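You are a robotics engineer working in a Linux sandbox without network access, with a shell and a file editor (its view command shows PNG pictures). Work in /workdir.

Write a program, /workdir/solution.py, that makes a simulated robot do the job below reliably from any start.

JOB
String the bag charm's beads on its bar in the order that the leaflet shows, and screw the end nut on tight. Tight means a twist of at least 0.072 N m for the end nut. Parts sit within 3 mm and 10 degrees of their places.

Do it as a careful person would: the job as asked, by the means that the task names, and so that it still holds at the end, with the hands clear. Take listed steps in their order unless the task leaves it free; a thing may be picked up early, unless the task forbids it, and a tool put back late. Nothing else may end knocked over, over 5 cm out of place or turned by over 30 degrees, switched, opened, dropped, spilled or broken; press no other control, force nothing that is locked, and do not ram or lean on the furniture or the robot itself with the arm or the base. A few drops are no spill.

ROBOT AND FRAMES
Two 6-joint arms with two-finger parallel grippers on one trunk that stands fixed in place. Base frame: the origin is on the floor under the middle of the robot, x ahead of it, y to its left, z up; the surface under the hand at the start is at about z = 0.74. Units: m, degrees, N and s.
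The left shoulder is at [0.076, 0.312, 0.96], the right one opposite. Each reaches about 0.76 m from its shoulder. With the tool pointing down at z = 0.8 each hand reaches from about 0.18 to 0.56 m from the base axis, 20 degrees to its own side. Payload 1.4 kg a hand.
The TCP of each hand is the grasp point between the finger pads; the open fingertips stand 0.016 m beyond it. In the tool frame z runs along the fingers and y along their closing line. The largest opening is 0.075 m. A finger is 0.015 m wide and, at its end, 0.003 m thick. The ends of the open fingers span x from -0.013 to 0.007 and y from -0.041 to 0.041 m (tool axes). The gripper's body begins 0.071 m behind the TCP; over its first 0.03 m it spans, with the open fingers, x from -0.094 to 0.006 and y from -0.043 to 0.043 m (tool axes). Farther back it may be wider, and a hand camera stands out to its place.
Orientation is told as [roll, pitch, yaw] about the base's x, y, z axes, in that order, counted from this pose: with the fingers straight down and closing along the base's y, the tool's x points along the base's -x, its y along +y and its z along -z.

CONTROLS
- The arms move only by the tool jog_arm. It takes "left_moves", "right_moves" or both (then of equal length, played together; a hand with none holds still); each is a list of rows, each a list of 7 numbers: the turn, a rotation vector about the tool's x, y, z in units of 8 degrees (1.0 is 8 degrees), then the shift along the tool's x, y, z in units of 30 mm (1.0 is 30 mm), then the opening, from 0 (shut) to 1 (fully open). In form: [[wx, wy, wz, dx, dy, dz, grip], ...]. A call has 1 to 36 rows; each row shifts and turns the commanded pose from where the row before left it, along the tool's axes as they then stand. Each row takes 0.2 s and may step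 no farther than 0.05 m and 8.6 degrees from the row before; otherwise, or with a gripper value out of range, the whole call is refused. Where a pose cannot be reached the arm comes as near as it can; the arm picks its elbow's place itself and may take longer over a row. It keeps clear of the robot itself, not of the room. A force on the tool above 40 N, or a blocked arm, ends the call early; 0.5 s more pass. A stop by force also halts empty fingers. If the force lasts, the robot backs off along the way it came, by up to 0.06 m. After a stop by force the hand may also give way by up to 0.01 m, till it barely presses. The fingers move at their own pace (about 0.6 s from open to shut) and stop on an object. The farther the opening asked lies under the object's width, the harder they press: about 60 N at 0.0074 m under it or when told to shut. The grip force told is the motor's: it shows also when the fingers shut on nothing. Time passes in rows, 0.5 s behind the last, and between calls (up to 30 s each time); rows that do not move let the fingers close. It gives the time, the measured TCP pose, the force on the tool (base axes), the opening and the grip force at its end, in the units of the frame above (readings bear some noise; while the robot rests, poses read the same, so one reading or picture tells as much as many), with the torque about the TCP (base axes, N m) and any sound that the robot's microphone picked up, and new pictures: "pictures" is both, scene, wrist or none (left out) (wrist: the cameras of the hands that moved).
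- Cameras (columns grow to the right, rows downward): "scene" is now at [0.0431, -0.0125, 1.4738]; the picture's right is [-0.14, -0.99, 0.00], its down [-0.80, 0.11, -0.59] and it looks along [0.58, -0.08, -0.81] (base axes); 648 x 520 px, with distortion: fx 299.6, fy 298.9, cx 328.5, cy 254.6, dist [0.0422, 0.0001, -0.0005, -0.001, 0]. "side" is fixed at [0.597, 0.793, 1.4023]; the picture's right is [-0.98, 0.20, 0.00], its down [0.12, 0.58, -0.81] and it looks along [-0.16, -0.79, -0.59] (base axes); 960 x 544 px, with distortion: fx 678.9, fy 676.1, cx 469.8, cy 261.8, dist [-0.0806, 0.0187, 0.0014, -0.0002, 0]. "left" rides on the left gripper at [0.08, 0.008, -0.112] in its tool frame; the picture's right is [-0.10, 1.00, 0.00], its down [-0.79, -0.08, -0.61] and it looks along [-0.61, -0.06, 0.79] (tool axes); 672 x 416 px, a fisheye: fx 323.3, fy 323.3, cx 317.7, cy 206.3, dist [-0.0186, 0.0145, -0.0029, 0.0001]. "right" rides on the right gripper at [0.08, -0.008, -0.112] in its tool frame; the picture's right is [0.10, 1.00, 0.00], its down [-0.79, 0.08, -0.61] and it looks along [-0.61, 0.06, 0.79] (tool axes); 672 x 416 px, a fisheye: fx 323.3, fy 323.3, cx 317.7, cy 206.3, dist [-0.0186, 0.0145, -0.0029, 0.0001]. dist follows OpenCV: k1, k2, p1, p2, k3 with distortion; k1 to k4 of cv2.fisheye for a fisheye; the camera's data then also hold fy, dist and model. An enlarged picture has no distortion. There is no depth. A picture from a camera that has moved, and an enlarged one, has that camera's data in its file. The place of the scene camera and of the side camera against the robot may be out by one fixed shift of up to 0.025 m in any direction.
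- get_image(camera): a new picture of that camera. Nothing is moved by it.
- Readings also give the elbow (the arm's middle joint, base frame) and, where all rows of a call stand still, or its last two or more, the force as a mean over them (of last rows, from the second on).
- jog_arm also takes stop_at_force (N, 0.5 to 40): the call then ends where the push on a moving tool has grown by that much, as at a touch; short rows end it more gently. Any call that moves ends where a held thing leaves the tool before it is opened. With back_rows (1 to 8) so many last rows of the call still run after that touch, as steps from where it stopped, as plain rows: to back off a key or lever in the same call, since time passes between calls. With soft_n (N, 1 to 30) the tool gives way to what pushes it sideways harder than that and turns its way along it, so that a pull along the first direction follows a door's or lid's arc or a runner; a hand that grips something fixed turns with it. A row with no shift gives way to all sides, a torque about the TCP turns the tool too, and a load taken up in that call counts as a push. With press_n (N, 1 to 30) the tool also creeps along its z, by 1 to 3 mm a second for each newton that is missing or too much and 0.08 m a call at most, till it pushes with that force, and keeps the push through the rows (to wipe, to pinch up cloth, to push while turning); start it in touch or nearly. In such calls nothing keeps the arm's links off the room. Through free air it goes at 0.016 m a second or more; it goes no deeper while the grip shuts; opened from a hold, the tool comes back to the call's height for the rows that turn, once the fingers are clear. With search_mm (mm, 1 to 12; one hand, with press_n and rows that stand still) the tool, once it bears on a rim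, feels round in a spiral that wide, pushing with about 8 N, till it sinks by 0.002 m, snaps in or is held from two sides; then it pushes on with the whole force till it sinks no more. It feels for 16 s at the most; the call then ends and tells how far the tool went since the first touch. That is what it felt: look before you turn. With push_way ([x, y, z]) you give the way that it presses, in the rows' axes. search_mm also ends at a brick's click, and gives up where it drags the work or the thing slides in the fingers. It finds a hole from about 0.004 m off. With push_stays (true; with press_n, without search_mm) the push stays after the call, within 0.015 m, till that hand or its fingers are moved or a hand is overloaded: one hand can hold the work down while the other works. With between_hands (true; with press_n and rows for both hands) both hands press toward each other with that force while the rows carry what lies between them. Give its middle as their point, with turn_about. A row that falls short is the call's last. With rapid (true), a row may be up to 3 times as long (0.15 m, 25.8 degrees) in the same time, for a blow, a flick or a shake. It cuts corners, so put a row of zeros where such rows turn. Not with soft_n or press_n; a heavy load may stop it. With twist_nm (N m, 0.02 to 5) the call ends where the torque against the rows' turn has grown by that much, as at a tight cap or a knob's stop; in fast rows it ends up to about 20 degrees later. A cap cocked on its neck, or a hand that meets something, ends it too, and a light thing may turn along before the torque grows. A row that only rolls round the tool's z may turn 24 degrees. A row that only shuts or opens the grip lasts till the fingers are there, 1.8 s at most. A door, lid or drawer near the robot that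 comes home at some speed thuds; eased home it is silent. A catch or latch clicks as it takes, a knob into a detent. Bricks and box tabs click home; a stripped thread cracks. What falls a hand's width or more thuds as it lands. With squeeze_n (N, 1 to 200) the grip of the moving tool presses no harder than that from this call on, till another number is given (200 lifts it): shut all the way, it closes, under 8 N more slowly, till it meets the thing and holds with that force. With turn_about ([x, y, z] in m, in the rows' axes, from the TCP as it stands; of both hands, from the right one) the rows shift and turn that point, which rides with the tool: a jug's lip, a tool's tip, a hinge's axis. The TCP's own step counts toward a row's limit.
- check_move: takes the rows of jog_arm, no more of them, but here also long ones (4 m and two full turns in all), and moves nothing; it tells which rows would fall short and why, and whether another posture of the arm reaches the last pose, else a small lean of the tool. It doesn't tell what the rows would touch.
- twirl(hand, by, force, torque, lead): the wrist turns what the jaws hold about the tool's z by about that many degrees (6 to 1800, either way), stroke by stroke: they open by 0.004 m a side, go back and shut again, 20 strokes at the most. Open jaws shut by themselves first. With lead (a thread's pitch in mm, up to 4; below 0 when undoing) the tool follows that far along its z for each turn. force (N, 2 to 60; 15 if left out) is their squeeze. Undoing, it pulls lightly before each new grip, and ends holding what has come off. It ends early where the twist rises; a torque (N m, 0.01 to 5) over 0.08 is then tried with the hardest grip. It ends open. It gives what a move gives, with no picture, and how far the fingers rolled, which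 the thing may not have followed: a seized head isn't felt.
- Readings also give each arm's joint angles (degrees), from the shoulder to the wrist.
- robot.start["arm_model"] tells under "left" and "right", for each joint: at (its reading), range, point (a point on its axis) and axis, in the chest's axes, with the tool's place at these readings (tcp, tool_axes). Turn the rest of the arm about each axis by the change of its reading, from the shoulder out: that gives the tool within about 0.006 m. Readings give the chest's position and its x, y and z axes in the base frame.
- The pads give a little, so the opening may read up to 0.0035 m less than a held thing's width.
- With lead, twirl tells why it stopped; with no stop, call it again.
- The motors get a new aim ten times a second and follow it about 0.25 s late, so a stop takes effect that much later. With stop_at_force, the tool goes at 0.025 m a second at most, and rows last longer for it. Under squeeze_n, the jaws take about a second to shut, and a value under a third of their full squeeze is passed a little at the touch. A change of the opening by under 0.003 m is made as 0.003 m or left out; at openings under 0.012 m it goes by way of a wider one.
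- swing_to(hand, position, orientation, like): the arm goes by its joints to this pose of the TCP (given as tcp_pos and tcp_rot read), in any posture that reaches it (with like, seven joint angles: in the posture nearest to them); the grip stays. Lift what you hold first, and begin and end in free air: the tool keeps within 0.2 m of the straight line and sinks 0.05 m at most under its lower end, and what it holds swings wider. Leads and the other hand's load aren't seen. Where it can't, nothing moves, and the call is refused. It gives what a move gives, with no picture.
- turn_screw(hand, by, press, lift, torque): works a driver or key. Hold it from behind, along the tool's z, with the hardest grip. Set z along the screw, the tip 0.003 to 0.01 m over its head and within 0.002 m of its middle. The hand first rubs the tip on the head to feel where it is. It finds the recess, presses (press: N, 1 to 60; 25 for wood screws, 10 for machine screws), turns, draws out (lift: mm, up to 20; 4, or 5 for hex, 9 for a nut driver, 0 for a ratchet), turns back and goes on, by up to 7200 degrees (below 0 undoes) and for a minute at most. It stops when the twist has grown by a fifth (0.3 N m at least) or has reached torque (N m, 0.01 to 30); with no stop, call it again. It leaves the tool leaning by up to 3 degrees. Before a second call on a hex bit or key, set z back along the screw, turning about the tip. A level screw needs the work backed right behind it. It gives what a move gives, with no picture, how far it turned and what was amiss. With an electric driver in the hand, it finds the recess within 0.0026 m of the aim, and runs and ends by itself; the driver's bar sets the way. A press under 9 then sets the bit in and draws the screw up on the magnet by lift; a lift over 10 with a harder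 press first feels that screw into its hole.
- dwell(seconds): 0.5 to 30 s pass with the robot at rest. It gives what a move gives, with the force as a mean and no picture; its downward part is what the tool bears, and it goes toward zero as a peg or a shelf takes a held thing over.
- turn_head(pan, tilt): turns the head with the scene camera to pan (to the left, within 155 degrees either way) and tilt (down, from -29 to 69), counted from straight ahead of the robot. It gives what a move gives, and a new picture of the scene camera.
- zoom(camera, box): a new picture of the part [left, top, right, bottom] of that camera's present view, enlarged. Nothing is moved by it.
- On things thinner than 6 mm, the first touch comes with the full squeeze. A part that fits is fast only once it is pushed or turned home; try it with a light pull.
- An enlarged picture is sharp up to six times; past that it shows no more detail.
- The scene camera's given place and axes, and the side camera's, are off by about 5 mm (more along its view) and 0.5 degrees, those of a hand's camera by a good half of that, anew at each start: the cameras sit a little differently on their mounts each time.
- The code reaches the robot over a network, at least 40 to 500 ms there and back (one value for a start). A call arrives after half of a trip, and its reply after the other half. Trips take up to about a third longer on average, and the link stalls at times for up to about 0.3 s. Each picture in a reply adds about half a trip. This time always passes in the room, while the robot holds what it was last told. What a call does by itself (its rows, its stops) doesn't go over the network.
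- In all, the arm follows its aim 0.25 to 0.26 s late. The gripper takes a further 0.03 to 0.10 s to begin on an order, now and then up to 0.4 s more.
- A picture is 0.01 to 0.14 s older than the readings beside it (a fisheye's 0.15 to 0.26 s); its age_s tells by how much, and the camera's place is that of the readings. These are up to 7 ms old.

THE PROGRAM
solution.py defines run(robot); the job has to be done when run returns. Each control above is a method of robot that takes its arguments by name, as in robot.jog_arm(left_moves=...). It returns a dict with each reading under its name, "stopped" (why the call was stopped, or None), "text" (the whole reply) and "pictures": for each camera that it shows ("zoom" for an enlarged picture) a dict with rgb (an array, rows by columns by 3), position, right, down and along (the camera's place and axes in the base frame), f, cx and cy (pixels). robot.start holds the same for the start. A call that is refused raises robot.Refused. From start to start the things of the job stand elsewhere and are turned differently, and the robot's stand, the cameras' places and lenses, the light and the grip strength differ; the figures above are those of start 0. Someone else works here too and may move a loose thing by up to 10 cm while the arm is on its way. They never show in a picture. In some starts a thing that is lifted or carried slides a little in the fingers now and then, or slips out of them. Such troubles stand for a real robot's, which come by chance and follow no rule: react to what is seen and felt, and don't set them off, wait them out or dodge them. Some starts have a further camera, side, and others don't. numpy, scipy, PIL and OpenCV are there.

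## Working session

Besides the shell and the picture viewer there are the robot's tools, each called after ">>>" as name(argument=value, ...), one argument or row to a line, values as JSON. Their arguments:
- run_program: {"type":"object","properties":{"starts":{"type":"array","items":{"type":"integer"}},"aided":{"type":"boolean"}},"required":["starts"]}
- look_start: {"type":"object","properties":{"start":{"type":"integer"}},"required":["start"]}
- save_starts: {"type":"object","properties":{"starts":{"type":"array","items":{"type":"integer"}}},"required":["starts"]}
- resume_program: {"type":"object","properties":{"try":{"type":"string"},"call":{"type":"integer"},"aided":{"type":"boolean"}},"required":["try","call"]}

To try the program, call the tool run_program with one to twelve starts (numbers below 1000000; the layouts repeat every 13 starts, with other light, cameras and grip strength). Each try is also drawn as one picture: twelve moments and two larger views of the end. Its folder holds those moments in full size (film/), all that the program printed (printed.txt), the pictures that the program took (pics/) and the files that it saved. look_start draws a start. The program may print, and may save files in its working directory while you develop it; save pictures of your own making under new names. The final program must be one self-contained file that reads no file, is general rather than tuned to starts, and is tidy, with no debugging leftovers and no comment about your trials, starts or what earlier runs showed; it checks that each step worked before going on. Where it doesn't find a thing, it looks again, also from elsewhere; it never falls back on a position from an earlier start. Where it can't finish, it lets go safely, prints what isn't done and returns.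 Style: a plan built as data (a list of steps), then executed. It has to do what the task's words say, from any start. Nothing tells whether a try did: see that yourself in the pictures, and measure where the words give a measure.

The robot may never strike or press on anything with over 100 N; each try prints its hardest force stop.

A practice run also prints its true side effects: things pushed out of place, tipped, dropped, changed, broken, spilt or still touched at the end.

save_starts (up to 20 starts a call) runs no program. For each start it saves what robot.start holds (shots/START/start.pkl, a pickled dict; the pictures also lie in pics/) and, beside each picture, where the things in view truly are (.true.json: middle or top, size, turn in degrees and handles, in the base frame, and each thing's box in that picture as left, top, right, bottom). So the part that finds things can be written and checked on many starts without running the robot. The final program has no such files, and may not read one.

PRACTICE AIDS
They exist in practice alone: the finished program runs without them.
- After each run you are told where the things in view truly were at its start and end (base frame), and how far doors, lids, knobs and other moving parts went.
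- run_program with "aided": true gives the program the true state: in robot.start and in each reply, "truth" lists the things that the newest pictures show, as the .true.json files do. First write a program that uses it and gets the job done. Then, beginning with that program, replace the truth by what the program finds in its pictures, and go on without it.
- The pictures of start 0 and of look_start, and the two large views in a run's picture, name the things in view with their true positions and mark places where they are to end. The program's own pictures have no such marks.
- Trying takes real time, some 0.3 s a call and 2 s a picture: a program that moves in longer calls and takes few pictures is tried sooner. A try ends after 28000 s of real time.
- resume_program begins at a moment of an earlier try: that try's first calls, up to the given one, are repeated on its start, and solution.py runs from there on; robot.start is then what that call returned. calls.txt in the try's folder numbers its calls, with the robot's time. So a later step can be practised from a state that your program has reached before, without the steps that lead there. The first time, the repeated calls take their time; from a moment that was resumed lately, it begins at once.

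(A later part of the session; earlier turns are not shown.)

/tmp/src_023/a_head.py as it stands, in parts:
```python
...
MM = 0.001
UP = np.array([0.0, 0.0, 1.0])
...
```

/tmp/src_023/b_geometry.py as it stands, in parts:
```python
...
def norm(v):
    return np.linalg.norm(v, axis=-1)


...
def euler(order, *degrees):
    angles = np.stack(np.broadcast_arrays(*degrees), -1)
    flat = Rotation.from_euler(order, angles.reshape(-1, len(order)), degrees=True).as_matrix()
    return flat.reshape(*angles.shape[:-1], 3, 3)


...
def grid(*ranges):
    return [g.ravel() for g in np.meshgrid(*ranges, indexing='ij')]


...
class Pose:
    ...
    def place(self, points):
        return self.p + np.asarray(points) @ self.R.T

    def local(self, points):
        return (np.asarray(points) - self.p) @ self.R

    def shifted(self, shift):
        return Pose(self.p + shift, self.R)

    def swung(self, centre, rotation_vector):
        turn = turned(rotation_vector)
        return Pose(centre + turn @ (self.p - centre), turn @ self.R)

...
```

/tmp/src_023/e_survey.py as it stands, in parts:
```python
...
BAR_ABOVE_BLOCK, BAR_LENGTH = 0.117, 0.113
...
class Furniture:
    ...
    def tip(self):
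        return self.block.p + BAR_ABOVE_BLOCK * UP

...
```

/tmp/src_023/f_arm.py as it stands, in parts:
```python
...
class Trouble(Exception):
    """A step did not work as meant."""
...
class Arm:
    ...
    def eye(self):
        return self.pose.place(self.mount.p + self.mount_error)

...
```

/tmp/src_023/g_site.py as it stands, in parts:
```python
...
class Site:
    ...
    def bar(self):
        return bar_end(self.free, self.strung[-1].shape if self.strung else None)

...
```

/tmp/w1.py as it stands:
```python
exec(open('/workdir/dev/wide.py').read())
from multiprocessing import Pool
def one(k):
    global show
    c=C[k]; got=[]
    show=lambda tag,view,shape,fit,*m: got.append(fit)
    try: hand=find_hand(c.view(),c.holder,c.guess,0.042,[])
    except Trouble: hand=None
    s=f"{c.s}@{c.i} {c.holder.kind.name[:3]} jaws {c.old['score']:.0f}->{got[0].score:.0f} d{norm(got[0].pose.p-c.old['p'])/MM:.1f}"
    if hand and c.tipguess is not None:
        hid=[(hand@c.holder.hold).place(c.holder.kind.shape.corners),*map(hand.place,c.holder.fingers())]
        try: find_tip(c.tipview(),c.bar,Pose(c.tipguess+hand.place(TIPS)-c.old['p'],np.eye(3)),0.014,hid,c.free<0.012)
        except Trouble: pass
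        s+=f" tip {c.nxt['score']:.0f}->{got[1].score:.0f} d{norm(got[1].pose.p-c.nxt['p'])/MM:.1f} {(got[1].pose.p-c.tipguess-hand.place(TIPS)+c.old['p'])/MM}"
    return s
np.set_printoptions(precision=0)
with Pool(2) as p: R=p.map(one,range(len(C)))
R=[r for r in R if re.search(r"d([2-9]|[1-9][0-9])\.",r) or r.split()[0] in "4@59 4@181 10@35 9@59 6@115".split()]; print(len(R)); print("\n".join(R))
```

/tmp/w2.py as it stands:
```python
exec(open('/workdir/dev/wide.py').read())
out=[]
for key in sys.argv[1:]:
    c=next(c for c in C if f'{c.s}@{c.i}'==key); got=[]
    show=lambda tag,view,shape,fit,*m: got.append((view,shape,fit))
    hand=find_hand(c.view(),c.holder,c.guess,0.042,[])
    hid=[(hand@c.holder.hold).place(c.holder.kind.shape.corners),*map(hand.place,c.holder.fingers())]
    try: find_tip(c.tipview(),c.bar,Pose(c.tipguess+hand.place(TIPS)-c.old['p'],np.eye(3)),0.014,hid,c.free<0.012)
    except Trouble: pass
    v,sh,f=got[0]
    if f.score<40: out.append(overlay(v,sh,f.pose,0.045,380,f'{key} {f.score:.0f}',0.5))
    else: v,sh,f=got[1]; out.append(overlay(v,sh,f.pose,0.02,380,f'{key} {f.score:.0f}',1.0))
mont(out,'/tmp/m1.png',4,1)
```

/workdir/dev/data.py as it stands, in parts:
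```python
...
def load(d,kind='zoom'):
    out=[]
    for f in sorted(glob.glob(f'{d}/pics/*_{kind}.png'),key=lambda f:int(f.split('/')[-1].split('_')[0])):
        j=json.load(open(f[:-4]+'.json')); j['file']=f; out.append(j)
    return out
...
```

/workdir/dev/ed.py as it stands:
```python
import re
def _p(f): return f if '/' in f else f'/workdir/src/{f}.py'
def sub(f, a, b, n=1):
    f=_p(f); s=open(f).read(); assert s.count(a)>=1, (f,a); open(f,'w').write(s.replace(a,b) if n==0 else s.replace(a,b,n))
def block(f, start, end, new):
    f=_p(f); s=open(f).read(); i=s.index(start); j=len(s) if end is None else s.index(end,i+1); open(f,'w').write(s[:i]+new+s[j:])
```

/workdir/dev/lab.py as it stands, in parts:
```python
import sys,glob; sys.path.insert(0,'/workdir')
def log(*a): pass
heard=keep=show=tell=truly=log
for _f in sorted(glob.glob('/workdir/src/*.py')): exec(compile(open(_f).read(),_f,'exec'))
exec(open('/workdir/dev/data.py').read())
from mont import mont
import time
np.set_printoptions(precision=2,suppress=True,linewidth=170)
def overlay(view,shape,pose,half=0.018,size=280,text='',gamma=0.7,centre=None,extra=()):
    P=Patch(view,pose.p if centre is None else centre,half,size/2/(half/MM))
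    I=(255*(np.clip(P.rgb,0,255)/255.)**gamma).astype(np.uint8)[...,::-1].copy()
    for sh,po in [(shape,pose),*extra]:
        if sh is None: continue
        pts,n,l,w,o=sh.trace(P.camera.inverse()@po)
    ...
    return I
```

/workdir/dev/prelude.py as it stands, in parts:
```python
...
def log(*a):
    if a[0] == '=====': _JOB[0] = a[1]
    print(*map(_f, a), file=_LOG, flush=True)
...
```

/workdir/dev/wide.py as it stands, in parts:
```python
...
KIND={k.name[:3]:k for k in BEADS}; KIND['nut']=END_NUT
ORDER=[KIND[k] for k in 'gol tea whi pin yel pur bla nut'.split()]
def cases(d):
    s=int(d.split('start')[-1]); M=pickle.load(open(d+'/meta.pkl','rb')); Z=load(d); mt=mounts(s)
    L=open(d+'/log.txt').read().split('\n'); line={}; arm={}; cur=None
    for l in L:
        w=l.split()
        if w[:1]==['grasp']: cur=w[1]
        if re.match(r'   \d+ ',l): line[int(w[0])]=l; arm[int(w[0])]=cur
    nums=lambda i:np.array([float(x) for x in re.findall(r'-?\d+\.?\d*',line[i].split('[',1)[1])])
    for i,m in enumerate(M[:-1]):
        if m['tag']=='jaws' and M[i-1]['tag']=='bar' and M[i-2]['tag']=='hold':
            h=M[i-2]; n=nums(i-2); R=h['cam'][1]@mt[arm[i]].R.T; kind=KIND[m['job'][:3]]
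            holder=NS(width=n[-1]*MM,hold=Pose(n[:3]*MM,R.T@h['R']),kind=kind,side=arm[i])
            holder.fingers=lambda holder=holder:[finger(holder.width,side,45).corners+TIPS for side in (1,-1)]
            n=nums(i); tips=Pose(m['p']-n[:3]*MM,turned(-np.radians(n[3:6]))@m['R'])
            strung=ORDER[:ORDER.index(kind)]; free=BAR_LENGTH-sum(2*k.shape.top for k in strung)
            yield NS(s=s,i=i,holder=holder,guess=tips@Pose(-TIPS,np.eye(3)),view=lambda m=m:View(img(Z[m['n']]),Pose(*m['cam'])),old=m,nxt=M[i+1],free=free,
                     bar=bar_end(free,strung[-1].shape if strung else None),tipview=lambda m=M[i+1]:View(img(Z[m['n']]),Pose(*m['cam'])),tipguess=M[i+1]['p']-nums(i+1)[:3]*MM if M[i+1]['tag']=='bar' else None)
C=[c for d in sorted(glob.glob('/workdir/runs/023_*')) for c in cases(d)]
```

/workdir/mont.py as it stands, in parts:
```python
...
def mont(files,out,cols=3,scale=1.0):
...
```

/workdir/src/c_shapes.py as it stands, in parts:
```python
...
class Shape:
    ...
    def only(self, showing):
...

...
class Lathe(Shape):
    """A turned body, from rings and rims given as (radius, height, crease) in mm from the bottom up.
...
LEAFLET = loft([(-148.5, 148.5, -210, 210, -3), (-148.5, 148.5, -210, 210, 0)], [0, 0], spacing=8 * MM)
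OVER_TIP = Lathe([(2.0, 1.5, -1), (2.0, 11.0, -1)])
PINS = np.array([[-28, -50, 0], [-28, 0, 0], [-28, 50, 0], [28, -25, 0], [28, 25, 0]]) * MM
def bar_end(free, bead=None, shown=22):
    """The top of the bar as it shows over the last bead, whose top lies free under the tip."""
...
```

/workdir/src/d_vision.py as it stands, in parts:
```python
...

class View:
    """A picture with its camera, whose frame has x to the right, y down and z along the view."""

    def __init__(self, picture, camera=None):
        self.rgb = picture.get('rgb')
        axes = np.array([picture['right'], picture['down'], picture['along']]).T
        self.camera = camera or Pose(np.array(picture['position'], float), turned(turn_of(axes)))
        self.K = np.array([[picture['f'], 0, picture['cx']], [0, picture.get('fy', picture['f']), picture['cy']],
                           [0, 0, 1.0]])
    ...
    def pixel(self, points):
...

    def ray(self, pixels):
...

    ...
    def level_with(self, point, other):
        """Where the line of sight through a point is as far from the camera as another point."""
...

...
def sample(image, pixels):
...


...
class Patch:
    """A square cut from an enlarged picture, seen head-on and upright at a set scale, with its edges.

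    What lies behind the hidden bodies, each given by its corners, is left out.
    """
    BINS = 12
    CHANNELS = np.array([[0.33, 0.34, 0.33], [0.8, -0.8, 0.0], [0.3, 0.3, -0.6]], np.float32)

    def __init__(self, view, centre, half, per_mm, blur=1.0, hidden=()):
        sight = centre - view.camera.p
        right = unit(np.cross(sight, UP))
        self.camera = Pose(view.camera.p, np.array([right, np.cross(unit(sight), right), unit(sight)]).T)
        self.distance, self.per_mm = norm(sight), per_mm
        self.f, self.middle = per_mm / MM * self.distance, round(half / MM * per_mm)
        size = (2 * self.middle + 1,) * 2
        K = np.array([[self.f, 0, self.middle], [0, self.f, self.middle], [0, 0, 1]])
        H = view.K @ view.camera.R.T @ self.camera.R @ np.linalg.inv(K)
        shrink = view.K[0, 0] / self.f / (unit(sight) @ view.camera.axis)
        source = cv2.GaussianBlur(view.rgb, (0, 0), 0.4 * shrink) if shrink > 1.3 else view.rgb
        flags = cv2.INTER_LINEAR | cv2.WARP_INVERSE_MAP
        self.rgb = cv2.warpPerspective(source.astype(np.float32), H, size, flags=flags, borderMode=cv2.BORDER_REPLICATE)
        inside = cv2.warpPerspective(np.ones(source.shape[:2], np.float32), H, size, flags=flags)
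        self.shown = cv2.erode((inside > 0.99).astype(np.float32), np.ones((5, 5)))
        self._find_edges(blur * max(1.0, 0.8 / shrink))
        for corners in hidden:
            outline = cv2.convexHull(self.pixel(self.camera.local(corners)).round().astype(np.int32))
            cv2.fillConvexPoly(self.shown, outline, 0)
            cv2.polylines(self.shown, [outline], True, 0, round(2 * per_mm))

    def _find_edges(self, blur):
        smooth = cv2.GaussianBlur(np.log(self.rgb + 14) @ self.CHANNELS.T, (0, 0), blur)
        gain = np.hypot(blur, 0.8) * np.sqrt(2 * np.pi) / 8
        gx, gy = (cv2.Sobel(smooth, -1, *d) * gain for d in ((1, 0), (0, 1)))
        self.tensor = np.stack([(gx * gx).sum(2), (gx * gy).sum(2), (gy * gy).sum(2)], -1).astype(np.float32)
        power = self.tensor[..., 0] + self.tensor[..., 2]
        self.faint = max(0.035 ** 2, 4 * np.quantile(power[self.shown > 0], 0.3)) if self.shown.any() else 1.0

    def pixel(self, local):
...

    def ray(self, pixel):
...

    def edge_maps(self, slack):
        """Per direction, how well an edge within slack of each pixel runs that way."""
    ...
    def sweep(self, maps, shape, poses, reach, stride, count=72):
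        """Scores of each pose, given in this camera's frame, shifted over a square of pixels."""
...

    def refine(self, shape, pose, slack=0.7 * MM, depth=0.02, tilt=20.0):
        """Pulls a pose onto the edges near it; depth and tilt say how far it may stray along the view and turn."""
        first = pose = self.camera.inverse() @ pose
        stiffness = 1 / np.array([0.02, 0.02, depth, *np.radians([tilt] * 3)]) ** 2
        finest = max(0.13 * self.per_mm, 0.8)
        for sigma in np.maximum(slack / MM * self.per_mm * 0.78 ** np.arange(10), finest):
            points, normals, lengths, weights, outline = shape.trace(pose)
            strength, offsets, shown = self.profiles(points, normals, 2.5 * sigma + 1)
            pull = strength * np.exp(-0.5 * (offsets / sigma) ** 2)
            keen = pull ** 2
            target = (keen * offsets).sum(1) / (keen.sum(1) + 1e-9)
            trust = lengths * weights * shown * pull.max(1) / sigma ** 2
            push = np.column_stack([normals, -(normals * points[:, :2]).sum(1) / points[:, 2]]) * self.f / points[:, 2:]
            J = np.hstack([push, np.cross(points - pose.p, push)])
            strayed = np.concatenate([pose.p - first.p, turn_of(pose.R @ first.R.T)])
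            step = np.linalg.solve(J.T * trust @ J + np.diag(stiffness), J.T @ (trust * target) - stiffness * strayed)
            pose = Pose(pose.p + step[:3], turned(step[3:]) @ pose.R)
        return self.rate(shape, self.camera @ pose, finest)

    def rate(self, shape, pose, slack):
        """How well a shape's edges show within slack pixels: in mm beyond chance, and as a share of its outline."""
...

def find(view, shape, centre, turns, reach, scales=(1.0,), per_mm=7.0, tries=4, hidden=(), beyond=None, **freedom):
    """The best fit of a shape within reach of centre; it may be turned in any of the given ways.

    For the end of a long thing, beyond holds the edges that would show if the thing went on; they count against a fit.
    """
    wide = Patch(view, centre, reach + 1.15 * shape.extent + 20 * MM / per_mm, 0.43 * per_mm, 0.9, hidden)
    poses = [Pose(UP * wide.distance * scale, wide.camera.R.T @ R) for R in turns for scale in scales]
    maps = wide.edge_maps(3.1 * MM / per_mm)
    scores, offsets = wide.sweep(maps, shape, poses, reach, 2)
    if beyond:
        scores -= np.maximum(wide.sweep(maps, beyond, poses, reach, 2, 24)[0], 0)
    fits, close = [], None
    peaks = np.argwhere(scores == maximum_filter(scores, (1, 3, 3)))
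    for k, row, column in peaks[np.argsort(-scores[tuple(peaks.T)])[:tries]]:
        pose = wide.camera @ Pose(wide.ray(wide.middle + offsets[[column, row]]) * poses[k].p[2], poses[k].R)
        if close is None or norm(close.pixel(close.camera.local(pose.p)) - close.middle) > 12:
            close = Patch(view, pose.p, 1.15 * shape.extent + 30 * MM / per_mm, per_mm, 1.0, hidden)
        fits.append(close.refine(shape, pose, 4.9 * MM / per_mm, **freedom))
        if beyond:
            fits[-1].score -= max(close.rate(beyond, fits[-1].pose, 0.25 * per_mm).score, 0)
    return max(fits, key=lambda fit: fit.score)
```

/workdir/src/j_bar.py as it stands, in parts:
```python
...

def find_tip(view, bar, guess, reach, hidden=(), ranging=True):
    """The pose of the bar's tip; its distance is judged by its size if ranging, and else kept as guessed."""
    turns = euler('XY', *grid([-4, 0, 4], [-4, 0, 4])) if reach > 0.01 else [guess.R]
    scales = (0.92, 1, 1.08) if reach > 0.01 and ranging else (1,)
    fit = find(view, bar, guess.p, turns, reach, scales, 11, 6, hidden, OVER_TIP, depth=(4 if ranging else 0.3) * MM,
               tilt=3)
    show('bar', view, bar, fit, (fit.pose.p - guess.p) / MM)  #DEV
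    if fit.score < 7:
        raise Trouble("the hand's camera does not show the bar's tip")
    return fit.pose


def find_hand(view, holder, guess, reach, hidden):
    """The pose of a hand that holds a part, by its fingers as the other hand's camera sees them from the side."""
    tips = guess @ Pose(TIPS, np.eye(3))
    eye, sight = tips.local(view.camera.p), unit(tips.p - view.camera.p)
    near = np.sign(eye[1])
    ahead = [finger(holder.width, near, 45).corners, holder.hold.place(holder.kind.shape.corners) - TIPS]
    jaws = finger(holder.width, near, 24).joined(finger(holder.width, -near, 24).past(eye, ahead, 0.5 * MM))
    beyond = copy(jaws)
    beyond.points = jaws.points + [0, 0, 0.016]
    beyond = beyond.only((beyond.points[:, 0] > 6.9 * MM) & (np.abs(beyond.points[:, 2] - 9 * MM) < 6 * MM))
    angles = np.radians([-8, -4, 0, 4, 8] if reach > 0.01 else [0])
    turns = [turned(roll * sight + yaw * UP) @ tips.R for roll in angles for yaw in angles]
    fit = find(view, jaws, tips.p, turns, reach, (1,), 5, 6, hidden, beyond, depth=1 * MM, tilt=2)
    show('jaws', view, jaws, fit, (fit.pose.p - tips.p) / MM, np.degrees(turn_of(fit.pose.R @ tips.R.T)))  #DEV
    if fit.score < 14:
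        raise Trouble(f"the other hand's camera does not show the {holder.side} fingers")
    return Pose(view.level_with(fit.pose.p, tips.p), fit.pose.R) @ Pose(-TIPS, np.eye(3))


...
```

```bash
cd /workdir && cat > dev/tips.py <<'E'
exec(open('/workdir/dev/wide.py').read().split('def cases')[0])
def tips(d):
    s=d[-13:].split('/')[-1].replace('_start','s'); M=pickle.load(open(d+'/meta.pkl','rb')); Z=load(d)
    line={int(l.split()[0]):l for l in open(d+'/log.txt').read().split('\n') if re.match(r'   \d+ ',l)}
    for i,m in enumerate(M):
        if m['tag']!='bar' or m['job'][:3] not in KIND: continue
        kind=KIND[m['job'][:3]]; strung=ORDER[:ORDER.index(kind)]; free=BAR_LENGTH-sum(2*k.shape.top for k in strung)
        shift=np.array([float(x) for x in re.findall(r'-?\d+\.?\d*',line[i].split('[',1)[1])][:3])*MM
        parts=[Pose(o['p'],o['R']).place(kind.shape.corners) for o in M[max(i-4,0):i] if o['tag'] in('hold','side') and (o['n']==m['n'] or o['n']==m['n']-1 and M[i-1]['tag']=='hold')]
        own=any(o['tag']=='hold' and o['n']==m['n'] for o in M[max(i-4,0):i]); side=any(o['tag']=='side' and o['n']==m['n'] for o in M[max(i-4,0):i])
        role='own' if own else 'side' if side else 'ownwide' if M[i-1]['tag']=='hold' else 'sidewide'
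        yield NS(key=f'{s}@{i}',role=role,free=free,last=strung[-1].shape if strung else None,view=lambda m=m:View(img(Z[m['n']]),Pose(*m['cam'])),pose=Pose(m['p'],m['R']),guess=m['p']-shift,score=m['score'],hidden=parts[-1:],job=m['job'])
T=[c for d in sorted(glob.glob('/workdir/runs/02[23]_*')) for c in tips(d)]
def crop(c,pose=None,shape=None,text=''):
    I=overlay(c.view(),shape,pose or c.pose,0.016,256,'',1.0,centre=(pose or c.pose).p-4*MM*UP)[:,78:178].copy()
    for k,t in enumerate([c.key[1:],c.role+f' {c.score:.0f}',text]): cv2.putText(I,t,(1,10+12*k),cv2.FONT_HERSHEY_SIMPLEX,0.36,(255,255,0),1)
    return I
E
cat > /tmp/w4.py <<'E'
exec(open('/workdir/dev/tips.py').read())
import collections; print(collections.Counter(c.role for c in T))
for r in 'own','ownwide','side','sidewide': print(r,np.quantile([c.score for c in T if c.role==r],[.02,.1,.25,.5,.9]))
W=[c for c in T if 'wide' in c.role and c.score<18]; print(len(W))
mont([crop(c) for c in W[:45]],'/tmp/m1.png',15,1)
E
python /tmp/w4.py
```

```text
Counter({'own': 845, 'side': 720, 'sidewide': 165, 'ownwide': 95})
own [17.7  22.31 25.64 29.57 40.65]
ownwide [ 1.32 17.97 22.82 27.28 39.78]
side [ 5.48 14.17 17.62 23.9  32.98]
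sidewide [ 8.77 12.66 15.42 21.11 31.61]
76
```

View /tmp/m1.png

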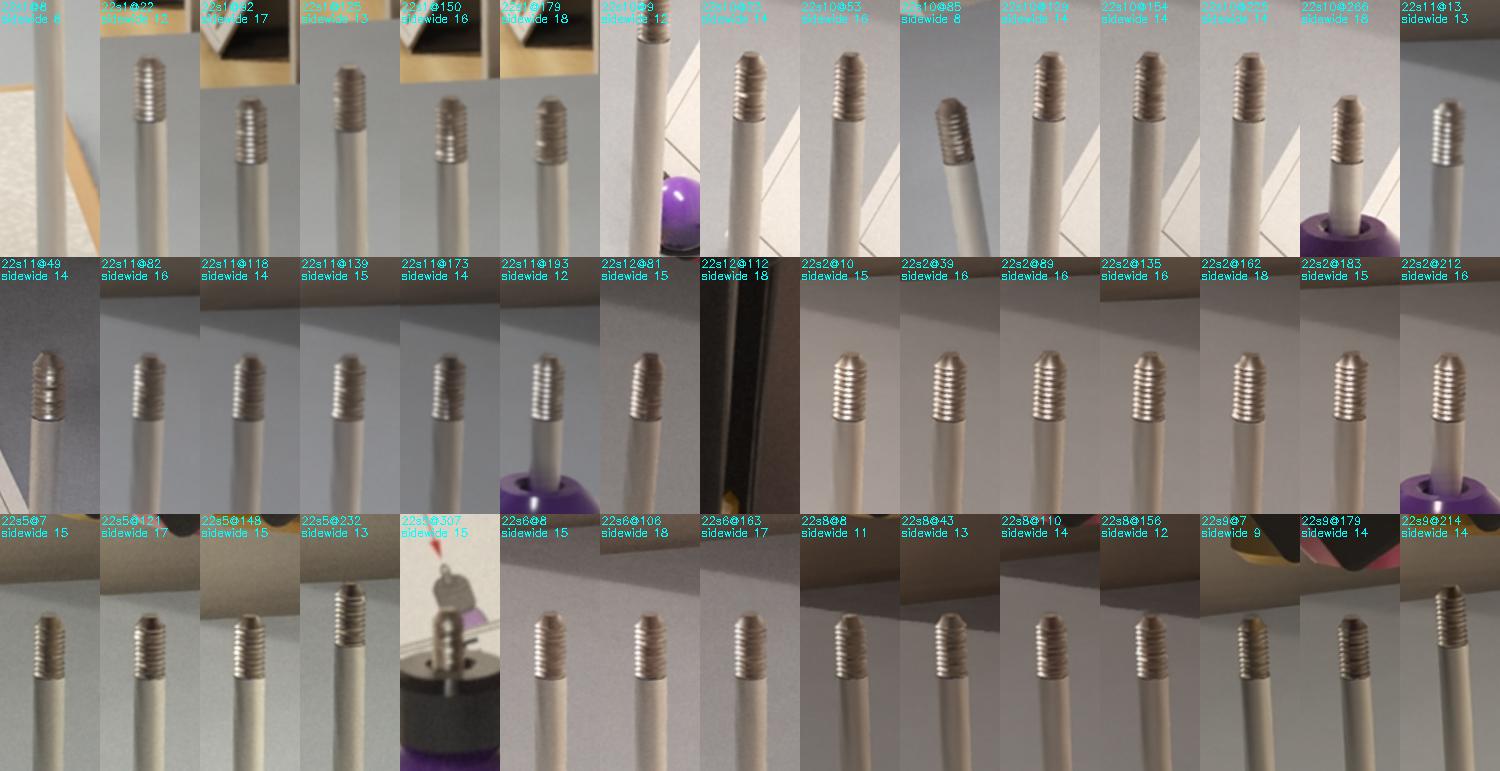

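```bash
cd /workdir && python - <<'E'
exec(open('/workdir/dev/ed.py').read())
block('d_vision','def find(view, shape',None,'''def find(view, shape, centre, turns, reach, scales=(1.0,), per_mm=7.0, tries=4, hidden=(), faint=FAINT, **freedom):
    """The best fit of a shape within reach of centre; it may be turned in any of the given ways."""
    wide = Patch(view, centre, reach + 1.15 * shape.extent + 20 * MM / per_mm, 0.43 * per_mm, 0.9, hidden, faint)
    poses = [Pose(UP * wide.distance * scale, wide.camera.R.T @ R) for R in turns for scale in scales]
    scores, offsets = wide.sweep(wide.edge_maps(3.1 * MM / per_mm), shape, poses, reach, 2)
    fits, close = [], None
    peaks = np.argwhere(scores == maximum_filter(scores, (1, 3, 3)))
    for k, row, column in peaks[np.argsort(-scores[tuple(peaks.T)])[:tries]]:
        pose = wide.camera @ Pose(wide.ray(wide.middle + offsets[[column, row]]) * poses[k].p[2], poses[k].R)
        if close is None or norm(close.pixel(close.camera.local(pose.p)) - close.middle) > 12:
            close = Patch(view, pose.p, 1.15 * shape.extent + 30 * MM / per_mm, per_mm, 1.0, hidden, faint)
        fits.append(close.refine(shape, pose, 4.9 * MM / per_mm, **freedom))
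    return max(fits, key=lambda fit: fit.score)
''')
sub('d_vision','''class View:''','''FAINT = 0.035


class View:''')
sub('d_vision','blur=1.0, hidden=()):','blur=1.0, hidden=(), faint=FAINT):')
sub('d_vision','self._find_edges(blur * max(1.0, 0.8 / shrink))','self._find_edges(blur * max(1.0, 0.8 / shrink), faint)')
sub('d_vision','def _find_edges(self, blur):','def _find_edges(self, blur, faint):')
sub('d_vision','max(0.035 ** 2,','max(faint ** 2,')
sub('d_vision','''    What lies behind the hidden bodies, each given by its corners, is left out.
''','''    What lies behind the hidden bodies, each given by its corners, is left out, and steps in brightness of less than
    the share faint count for little.
''')
block('j_bar','def find_tip(','def find_hand','''def find_tip(view, bar, guess, reach, hidden=(), ranging=True):
    """The pose of the bar's tip; its distance is judged by its size if ranging, and else kept as guessed.

    The outline gives the bar's line; along that, the tip is where the thread's ridges show with nothing over them.
    """
    def merit(pose):
        return patch.rate(bar, pose, 2.0).score - max(patch.rate(OVER_TIP, pose, 2.0).score, 0)

    turns = euler('XY', *grid([-4, 0, 4], [-4, 0, 4])) if reach > 0.01 else [guess.R]
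    scales = (0.92, 1, 1.08) if reach > 0.01 and ranging else (1,)
    freedom = dict(depth=(4 if ranging else 0.3) * MM, tilt=3)
    line = find(view, bar, guess.p, turns, reach, scales, 11, 6, hidden, **freedom).pose
    line = line.shifted(line.axis * (line.axis @ (view.level_with(guess.p, line.p) - line.p)))
    patch = Patch(view, line.p, reach + bar.extent, 11, 1.0, hidden)
    best = max((line.shifted(way * line.axis) for way in np.arange(-reach, reach, 0.3 * MM)), key=merit)
    fit = patch.refine(bar, best, 0.3 * MM, **freedom)
    fit.score = merit(fit.pose)  #DEV
    show('bar', view, bar, fit, (fit.pose.p - guess.p) / MM)  #DEV
    if merit(fit.pose) < 9:
        raise Trouble("the hand's camera does not show the bar's tip")
    return fit.pose


''')
block('j_bar','    beyond = copy(jaws)','    angles = np.radians','')
sub('j_bar','(1,), 5, 6, hidden, beyond, depth','(1,), 5, 6, hidden, faint=0.16, depth')
sub('c_shapes','OVER_TIP = Lathe([(2.0, 1.5, -1), (2.0, 11.0, -1)])','OVER_TIP = Lathe([(2.0, 1.2, 1), (2.0, 2.6, 1), (2.0, 4.0, 1), (2.0, 5.4, 1), (2.0, 11.0, -1)])')
E
cat > /tmp/w5.py <<'E'
exec(open('/workdir/dev/tips.py').read())
from multiprocessing import Pool
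W=[c for c in T if 'wide' in c.role]
def one(k):
    global show
    c=W[k]; got=[]
    show=lambda tag,view,shape,fit,*m: got.append(fit)
    own=c.role=='ownwide'; guess=c.guess if own or c.key[:2]=='23' else c.pose.p+np.array([3,3,-4])*MM
    try: find_tip(c.view(),bar_end(c.free,c.last),Pose(guess,np.eye(3)),0.036 if own else 0.014,c.hidden if own else (),own or c.free<0.012)
    except Trouble: pass
    return got[0]
with Pool(2) as p: R=p.map(one,range(len(W)))
for r in 'ownwide','sidewide': print(r,np.quantile([f.score for c,f in zip(W,R) if c.role==r],[.02,.05,.1,.25,.5,.9]))
odd=sorted([(f.score,k) for k,(c,f) in enumerate(zip(W,R)) if f.score<14 or norm(c.view().level_with(f.pose.p,c.pose.p)-c.pose.p)>0.8*MM]); print(len(odd))
mont([crop(W[k],R[k].pose,bar_end(W[k].free,W[k].last).only(False),f'new {s:.0f}') for s,k in odd[:45]],'/tmp/m1.png',15,1)
E
time OMP_NUM_THREADS=1 python /tmp/w5.py; OMP_NUM_THREADS=1 python /tmp/w1.py
```

```text
ownwide [ 4.33  5.13 20.52 24.09 29.26 45.33]
sidewide [14.17 15.84 16.69 19.32 24.5  36.47]
27
13
1@117 pin jaws 32->25 d0.2 tip 14->24 d4.0 [-2.  1.  1.]
10@9 gol jaws 52->43 d1.0 tip 17->22 d5.7 [ 5. -1.  5.]
10@35 tea jaws 55->46 d0.0 tip 13->17 d16.3 [ 3. -6.  6.]
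12@9 gol jaws 46->45 d3.0 tip 28->31 d1.5 [ 7.  1. -0.]
4@59 tea jaws 38->40 d31.3 tip 4->20 d44.6 [ 1. -1.  1.]
4@131 pin jaws 43->37 d1.0 tip 22->29 d5.3 [-1.  3.  3.]
4@181 yel jaws 37->38 d40.5 tip 10->5 d36.9 [-2.  4.  5.]
5@258 bla jaws 45->35 d35.9 tip 28->8 d43.7 [11.  1.  9.]
5@307 end jaws 37->31 d2.1 tip 30->38 d0.3 [-4.  4.  2.]
6@115 pin jaws 44->38 d0.7 tip 19->21 d0.4 [11. -5. -5.]
9@59 tea jaws 33->28 d0.1 tip 24->27 d0.1 [ 2. -2. 10.]
9@79 tea jaws 41->37 d2.3 tip 13->16 d0.4 [-2.  2.  5.]
9@263 pur jaws 41->38 d2.2 tip 12->16 d4.0 [-2.  2.  0.]
real	1m32.676s
user	2m44.267s
sys	0m11.049s
```

View /tmp/m1.png

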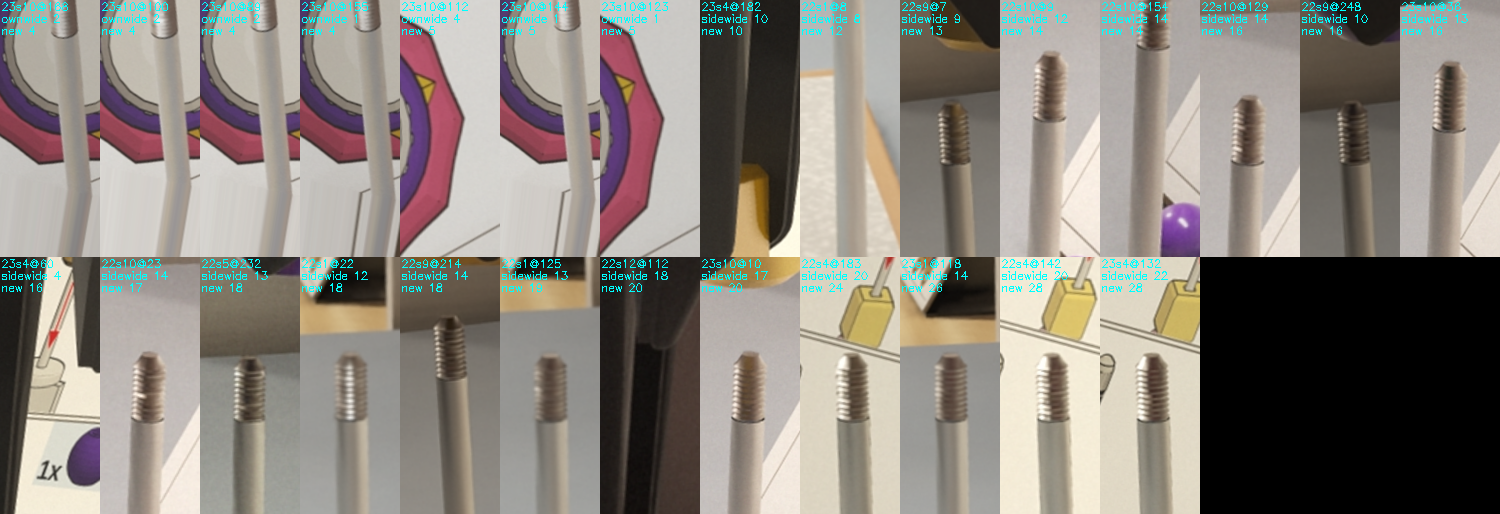

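```bash
cd /workdir && cat > /tmp/w6.py <<'E'
exec(open('/workdir/dev/tips.py').read())
out=[]
for key in sys.argv[1:]:
    c=next(c for c in T if c.key==key); v=c.view(); bar=bar_end(c.free,c.last); print(key,v.rgb.shape,v.K[0,0]/norm(c.pose.p-v.camera.p)/1000)
    P=Patch(v,c.pose.p+8*MM*UP,0.035,11,1.0); print('faint',P.faint**.5)
    ways=np.arange(-2,20,0.3); S=np.array([[P.rate(sh,c.pose.shifted(w*MM*c.pose.axis),2.).score for sh in (bar,OVER_TIP)] for w in ways])
    print(*[f'{w:.0f}:{a:.0f}/{b:.0f}' for w,(a,b) in list(zip(ways,S))[::3]])
    w=ways[np.argmax(S[:,0]-S[:,1].clip(0))]; f=P.refine(bar,c.pose.shifted(w*MM*c.pose.axis),0.3*MM,depth=0.3*MM,tilt=3)
    out.append(overlay(v,bar,f.pose,0.012,380,f'{key} {w:.1f} {f.score:.0f}',1.0,centre=f.pose.p-5*MM*UP))
mont(out,'/tmp/m1.png',4,1)
E
python /tmp/w6.py 23s10@36 22s9@214 22s10@9 22s9@7; cp /tmp/m1.png /tmp/m2.png; sed -i 's/if f.score<40/if True/' /tmp/w2.py; python /tmp/w2.py 4@181 5@258 9@59 5@307; python -c "
import cv2,numpy as np; cv2.imwrite('/tmp/m1.png',np.vstack([cv2.imread('/tmp/m2.png'),cv2.imread('/tmp/m1.png')]))"
```

```text
Traceback (most recent call last):
  File "/tmp/w6.py", line 4, in <module>
    c=next(c for c in T if c.key==key); v=c.view(); bar=bar_end(c.free,c.last); print(key,v.rgb.shape,v.K[0,0]/norm(c.pose.p-v.camera.p)/1000)
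StopIteration
Traceback (most recent call last):
  File "<string>", line 2, in <module>
    import cv2,numpy as np; cv2.imwrite('/tmp/m1.png',np.vstack([cv2.imread('/tmp/m2.png'),cv2.imread('/tmp/m1.png')]))
                                                      ~~~~~~~~~^^^^^^^^^^^^^^^^^^^^^^^^^^^^^^^^^^^^^^^^^^^^^^^^^^^^^^^
ValueError: all the input array dimensions except for the concatenation axis must match exactly, but along dimension 1, the array at index 0 has size 1500 and the array at index 1 has size 1524
```

View /tmp/m1.png

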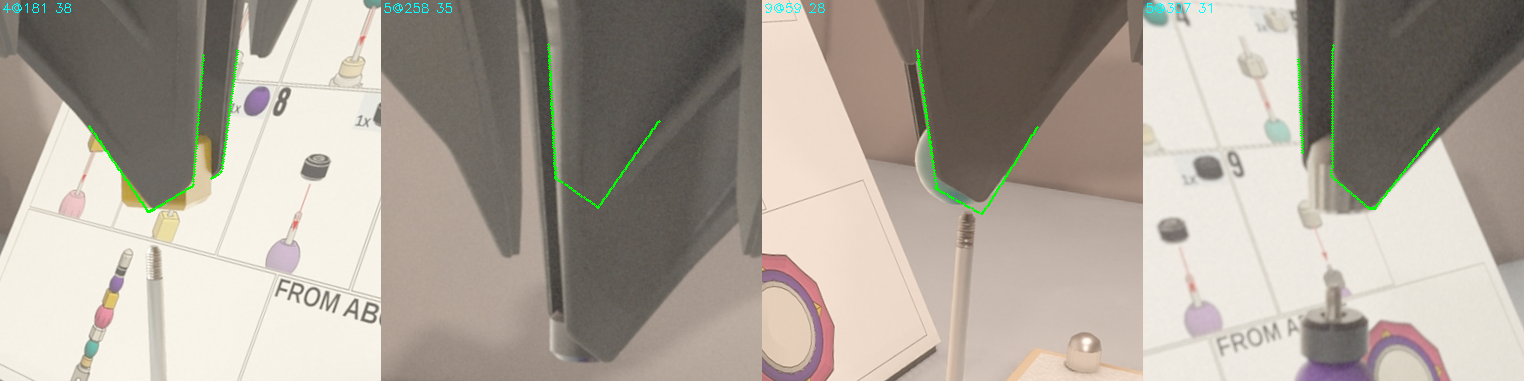

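```bash
cd /workdir && python - <<'E'
exec(open('/workdir/dev/ed.py').read())
sub('d_vision','''    fits, close = [], None
    peaks = np.argwhere(scores == maximum_filter(scores, (1, 3, 3)))
    for k, row, column in peaks[np.argsort(-scores[tuple(peaks.T)])[:tries]]:
''','''    fits, close = [], None
    peaks, places = (sorted(np.argwhere(scores == around), key=lambda index: -scores[tuple(index)])
                     for around in (maximum_filter(scores, (1, 3, 3)), maximum_filter(scores.max(0), 7)))
    for k, row, column in peaks[:tries] + places[1:tries // 2 + DIV]:
''')
sub('d_vision','FAINT = 0.035','FAINT = 0.035\nDIV, FJ, MG = 1, 0.09, 1.5')
sub('j_bar','faint=0.16','faint=FJ'); sub('j_bar','ahead, 0.5 * MM','ahead, MG * MM')
E
cat > /tmp/w7.py <<'E'
exec(open('/workdir/dev/wide.py').read())
from multiprocessing import Pool
def fit(c,v,guess):
    global show
    got=[]; show=lambda tag,view,shape,fit,*m: got.append(fit)
    try: find_hand(v,c.holder,guess,0.042,[])
    except Trouble: pass
    return got[0]
V=[(-9,.035,.5),(2,.035,1.5),(2,.09,1.5),(2,.16,1.5),(-9,.09,1.5),(2,.09,.5)]
def one(k):
    global DIV,FJ,MG
    c=C[k]; v=c.view(); rng=np.random.default_rng(k); ref=c.old['p']
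    if f'{c.s}@{c.i}' in('4@59','4@181'): DIV,FJ,MG=2,.16,.5; ref=fit(c,v,c.guess).pose.p
    G=[c.guess.shifted(rng.normal(0,4,3)*MM).swung(c.guess.p,np.radians(rng.normal(0,1.5,3))) for _ in range(2)]; out=[]
    for DIV,FJ,MG in V:
        F=[fit(c,v,g) for g in G]; out.append([(norm(v.level_with(f.pose.p,ref)-ref)/MM,f.score) for f in F])
    return out
with Pool(2) as p: R=np.array(p.map(one,range(len(C))))
for j,v in enumerate(V):
    e=R[:,j,:,0]; print(v,'gross',(e>8).sum(),'>3',(e>3).sum(),'med',np.median(e).round(2),'score',np.quantile(R[:,j,:,1][e<8],[0,.05,.5]),[f'{C[k].s}@{C[k].i}' for k in np.nonzero((e>8).any(1))[0]])
E
time OMP_NUM_THREADS=1 python /tmp/w7.py; sed -i "s/c.key==key/c.key[1:]==key/" /tmp/w6.py; python /tmp/w6.py 23s10@36 22s9@214 22s10@9 22s9@7
```

```text
(-9, 0.035, 0.5) gross 12 >3 13 med 0.46 score [24.1  35.66 43.11] ['1@91', '10@72', '4@59', '4@106', '4@131', '4@181', '6@78', '9@59']
(2, 0.035, 1.5) gross 12 >3 13 med 0.39 score [24.1  34.96 42.54] ['1@91', '10@72', '4@59', '4@106', '4@131', '4@181', '6@78', '9@59']
(2, 0.09, 1.5) gross 1 >3 3 med 0.41 score [20.69 33.18 41.03] ['9@59']
(2, 0.16, 1.5) gross 1 >3 3 med 0.53 score [14.56 28.97 37.19] ['9@59']
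(-9, 0.09, 1.5) gross 2 >3 4 med 0.41 score [20.69 33.65 41.06] ['9@59']
(2, 0.09, 0.5) gross 1 >3 3 med 0.43 score [20.69 32.5  41.12] ['9@59']
23s10@36 (672, 672, 3) 7.038291285260543
faint 0.035
-2:13/3 -1:14/2 -0:13/1 1:13/0 2:11/-1 3:12/1 3:11/-2 4:12/-1 5:12/-1 6:12/-4 7:12/-3 8:11/-6 9:12/-6 10:12/-5 11:15/-7 12:13/-6 12:12/-6 13:13/-7 14:8/-7 15:11/-7 16:15/-7 17:8/-8 18:6/-7 19:1/-6 20:-1/-6
22s9@214 (672, 672, 3) 5.321782354922224
faint 0.035
-2:17/-3 -1:16/-6 -0:16/-4 1:15/-7 2:16/-6 3:15/-6 3:15/-8 4:15/-6 5:11/-7 6:10/-2 7:5/-7 8:8/-5 9:3/-3 10:3/-7 11:3/-5 12:-4/-7 12:-0/-7 13:-5/-7 14:-2/-7 15:-6/-6 16:-8/-6 17:-6/-7 18:-13/-6 19:-6/-7 20:-10/-7
22s10@9 (672, 672, 3) 5.171645617931112
faint 0.035
-2:12/3 -1:12/2 -0:12/2 1:13/1 2:13/2 3:13/0 3:13/-0 4:13/-2 5:13/-4 6:11/-3 7:12/-4 8:11/-6 9:12/-6 10:11/-6 11:12/-6 12:12/-6 12:9/-7 13:9/-7 14:10/-7 15:11/-7 16:11/-8 17:2/-8 18:2/-8 19:2/-8 20:1/-7
22s9@7 (672, 672, 3) 5.249703140993198
faint 0.035
-2:7/-3 -1:10/-2 -0:14/-4 1:5/-3 2:4/-2 3:2/-1 3:3/-1 4:1/-2 5:-0/-1 6:1/-2 7:1/-2 8:-2/-4 9:1/-4 10:-4/-5 11:-6/-6 12:-6/-6 12:-7/-7 13:-7/-7 14:-8/-7 15:-7/-7 16:-6/-7 17:-10/-7 18:-12/-7 19:-11/-7 20:-11/-7
real	4m41.914s
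user	9m0.470s
sys	0m5.511s
```

View /tmp/m1.png

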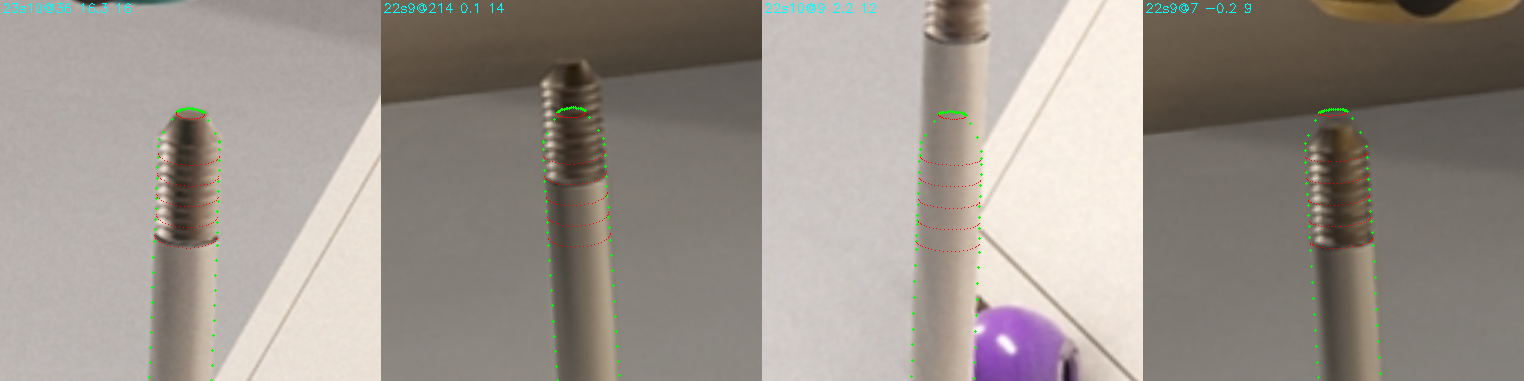

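```bash
cd /workdir && python - <<'E'
exec(open('/workdir/dev/ed.py').read())
sub('d_vision','\nDIV, FJ, MG = 1, 0.09, 1.5',''); sub('d_vision','places[1:tries // 2 + DIV]','places[1:tries - 2]')
sub('j_bar','faint=FJ','faint=0.09'); sub('j_bar','ahead, MG * MM','ahead, 1.5 * MM')
sub('d_vision','''    def refine(self''','''    def ripple(self, points):
        """How much the picture changes from top to bottom at each of the points, from 0 to 1."""
        pixels = self.pixel(self.camera.local(points))[None]
        change = sample(self.tensor, pixels)[0, :, 2]
        return change / (change + self.faint) * sample(self.shown, pixels)[0]

    def refine(self''')
sub('c_shapes','OVER_TIP = Lathe([(2.0, 1.2, 1), (2.0, 2.6, 1), (2.0, 4.0, 1), (2.0, 5.4, 1), (2.0, 11.0, -1)])\n','')
block('j_bar','def find_tip(','    turns = euler','''def thread_shows(patch, tip):
    """How much more ridged the picture is on the thread under a tip than around it."""
    across, along = grid(np.array([-3.6, -1.1, 0, 1.1, 3.6]) * MM, np.arange(-13, 4.5, 0.25) * MM)
    ripple = patch.ripple(tip.p + np.outer(across, patch.camera.R[:, 0]) + np.outer(along, tip.axis))
    thread = (np.abs(across) < 2 * MM) & (along > -8.8 * MM) & (along < 0.3 * MM)
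    return ripple[thread].mean() - ripple[~thread].mean()


def find_tip(view, bar, guess, reach, hidden=(), ranging=True):
    """The pose of the bar's tip; its distance is judged by its size if ranging, and else kept as guessed.

    The outline gives the bar's line, and the thread's ridges tell where along that the tip is.
    """
    def merit(pose):
        return patch.rate(bar, pose, 2.0).score + 40 * thread_shows(patch, pose)

''')
sub('j_bar',"    show('bar', view, bar, fit, (fit.pose.p - guess.p) / MM)","    fit.outline = thread_shows(patch, fit.pose)  #DEV\n    show('bar', view, bar, fit, (fit.pose.p - guess.p) / MM)")
E
sed -i "s/for r in 'ownwide','sidewide': print(r,.*/for r in 'ownwide','sidewide': print(r,np.quantile([(f.score,f.outline) for c,f in zip(W,R) if c.role==r],[.02,.05,.1,.25,.5,.9],axis=0).T)/; s/f.score<14/f.score<26/; s/f'new {s:.0f}'/f'{s:.0f} {R[k].outline:.2f}'/; s/c.pose.p+np.array(\[3,3,-4\])/c.pose.p+np.array([3,3,3])/" /tmp/w5.py; time OMP_NUM_THREADS=1 python /tmp/w5.py
```

```text
ownwide [[15.05 18.17 29.16 36.67 44.29 58.91]
 [ 0.06  0.12  0.15  0.26  0.33  0.56]]
sidewide [[30.6  38.08 39.35 41.68 46.82 61.26]
 [ 0.23  0.3   0.37  0.51  0.58  0.72]]
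29
real	1m38.623s
user	2m55.561s
sys	0m12.346s
```

View /tmp/m1.png

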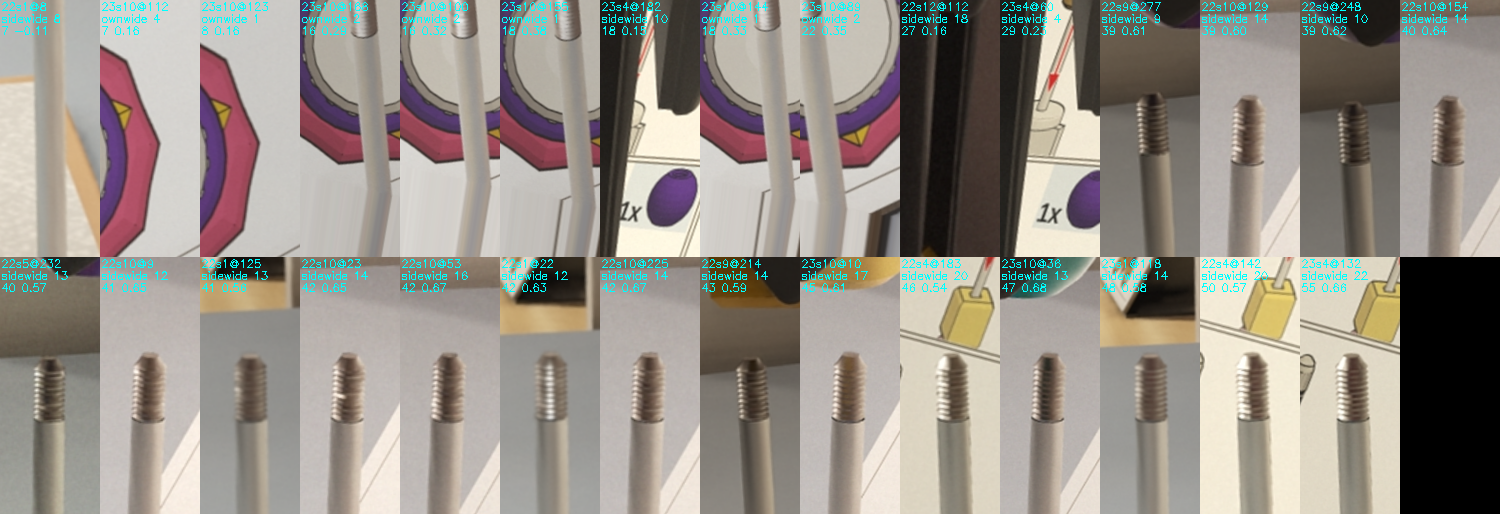

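```bash
cd /workdir && cat > /tmp/w8.py <<'E'
exec(open('/workdir/dev/tips.py').read())
from multiprocessing import Pool
W=[c for c in T if c.role=='ownwide' and 's10' not in c.key]+[c for c in T if 'wide' not in c.role][::3]
def one(k):
    global show
    c=W[k]; got=[]
    show=lambda tag,view,shape,fit,*m: got.append(fit)
    try: find_tip(c.view(),bar_end(c.free,c.last),Pose(c.guess,c.pose.R),{'own':0.008,'side':0.003,'ownwide':0.036}[c.role],c.hidden,c.role!='side')
    except Trouble: pass
    return got[0]
with Pool(2) as p: R=p.map(one,range(len(W)))
for r in 'ownwide','own','side': print(r,np.quantile([(f.score,f.outline) for c,f in zip(W,R) if c.role==r],[0,.02,.05,.1,.25,.5,.9],axis=0).T)
odd=sorted([(f.score,k) for k,(c,f) in enumerate(zip(W,R)) if f.score<28 or norm(c.view().level_with(f.pose.p,c.pose.p)-c.pose.p)>0.8*MM]); print(len(odd))
mont([crop(W[k],R[k].pose,bar_end(W[k].free,W[k].last).only(False),f'{s:.0f} {R[k].outline:.2f}') for s,k in odd[:45]],'/tmp/m1.png',15,1)
E
time OMP_NUM_THREADS=1 python /tmp/w8.py
```

```text
ownwide [[28.33 28.94 29.61 30.99 38.57 45.48 59.42]
 [-0.01  0.05  0.12  0.15  0.26  0.33  0.56]]
own [[-16.75   1.66  29.92  38.89  46.56  54.04  66.89]
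 [ -0.06   0.08   0.2    0.27   0.42   0.55   0.75]]
side [[-5.17 17.1  32.74 38.9  44.68 52.27 63.77]
 [-0.02  0.17  0.28  0.37  0.52  0.66  0.8 ]]
48
real	3m25.867s
user	5m50.890s
sys	0m20.857s
```

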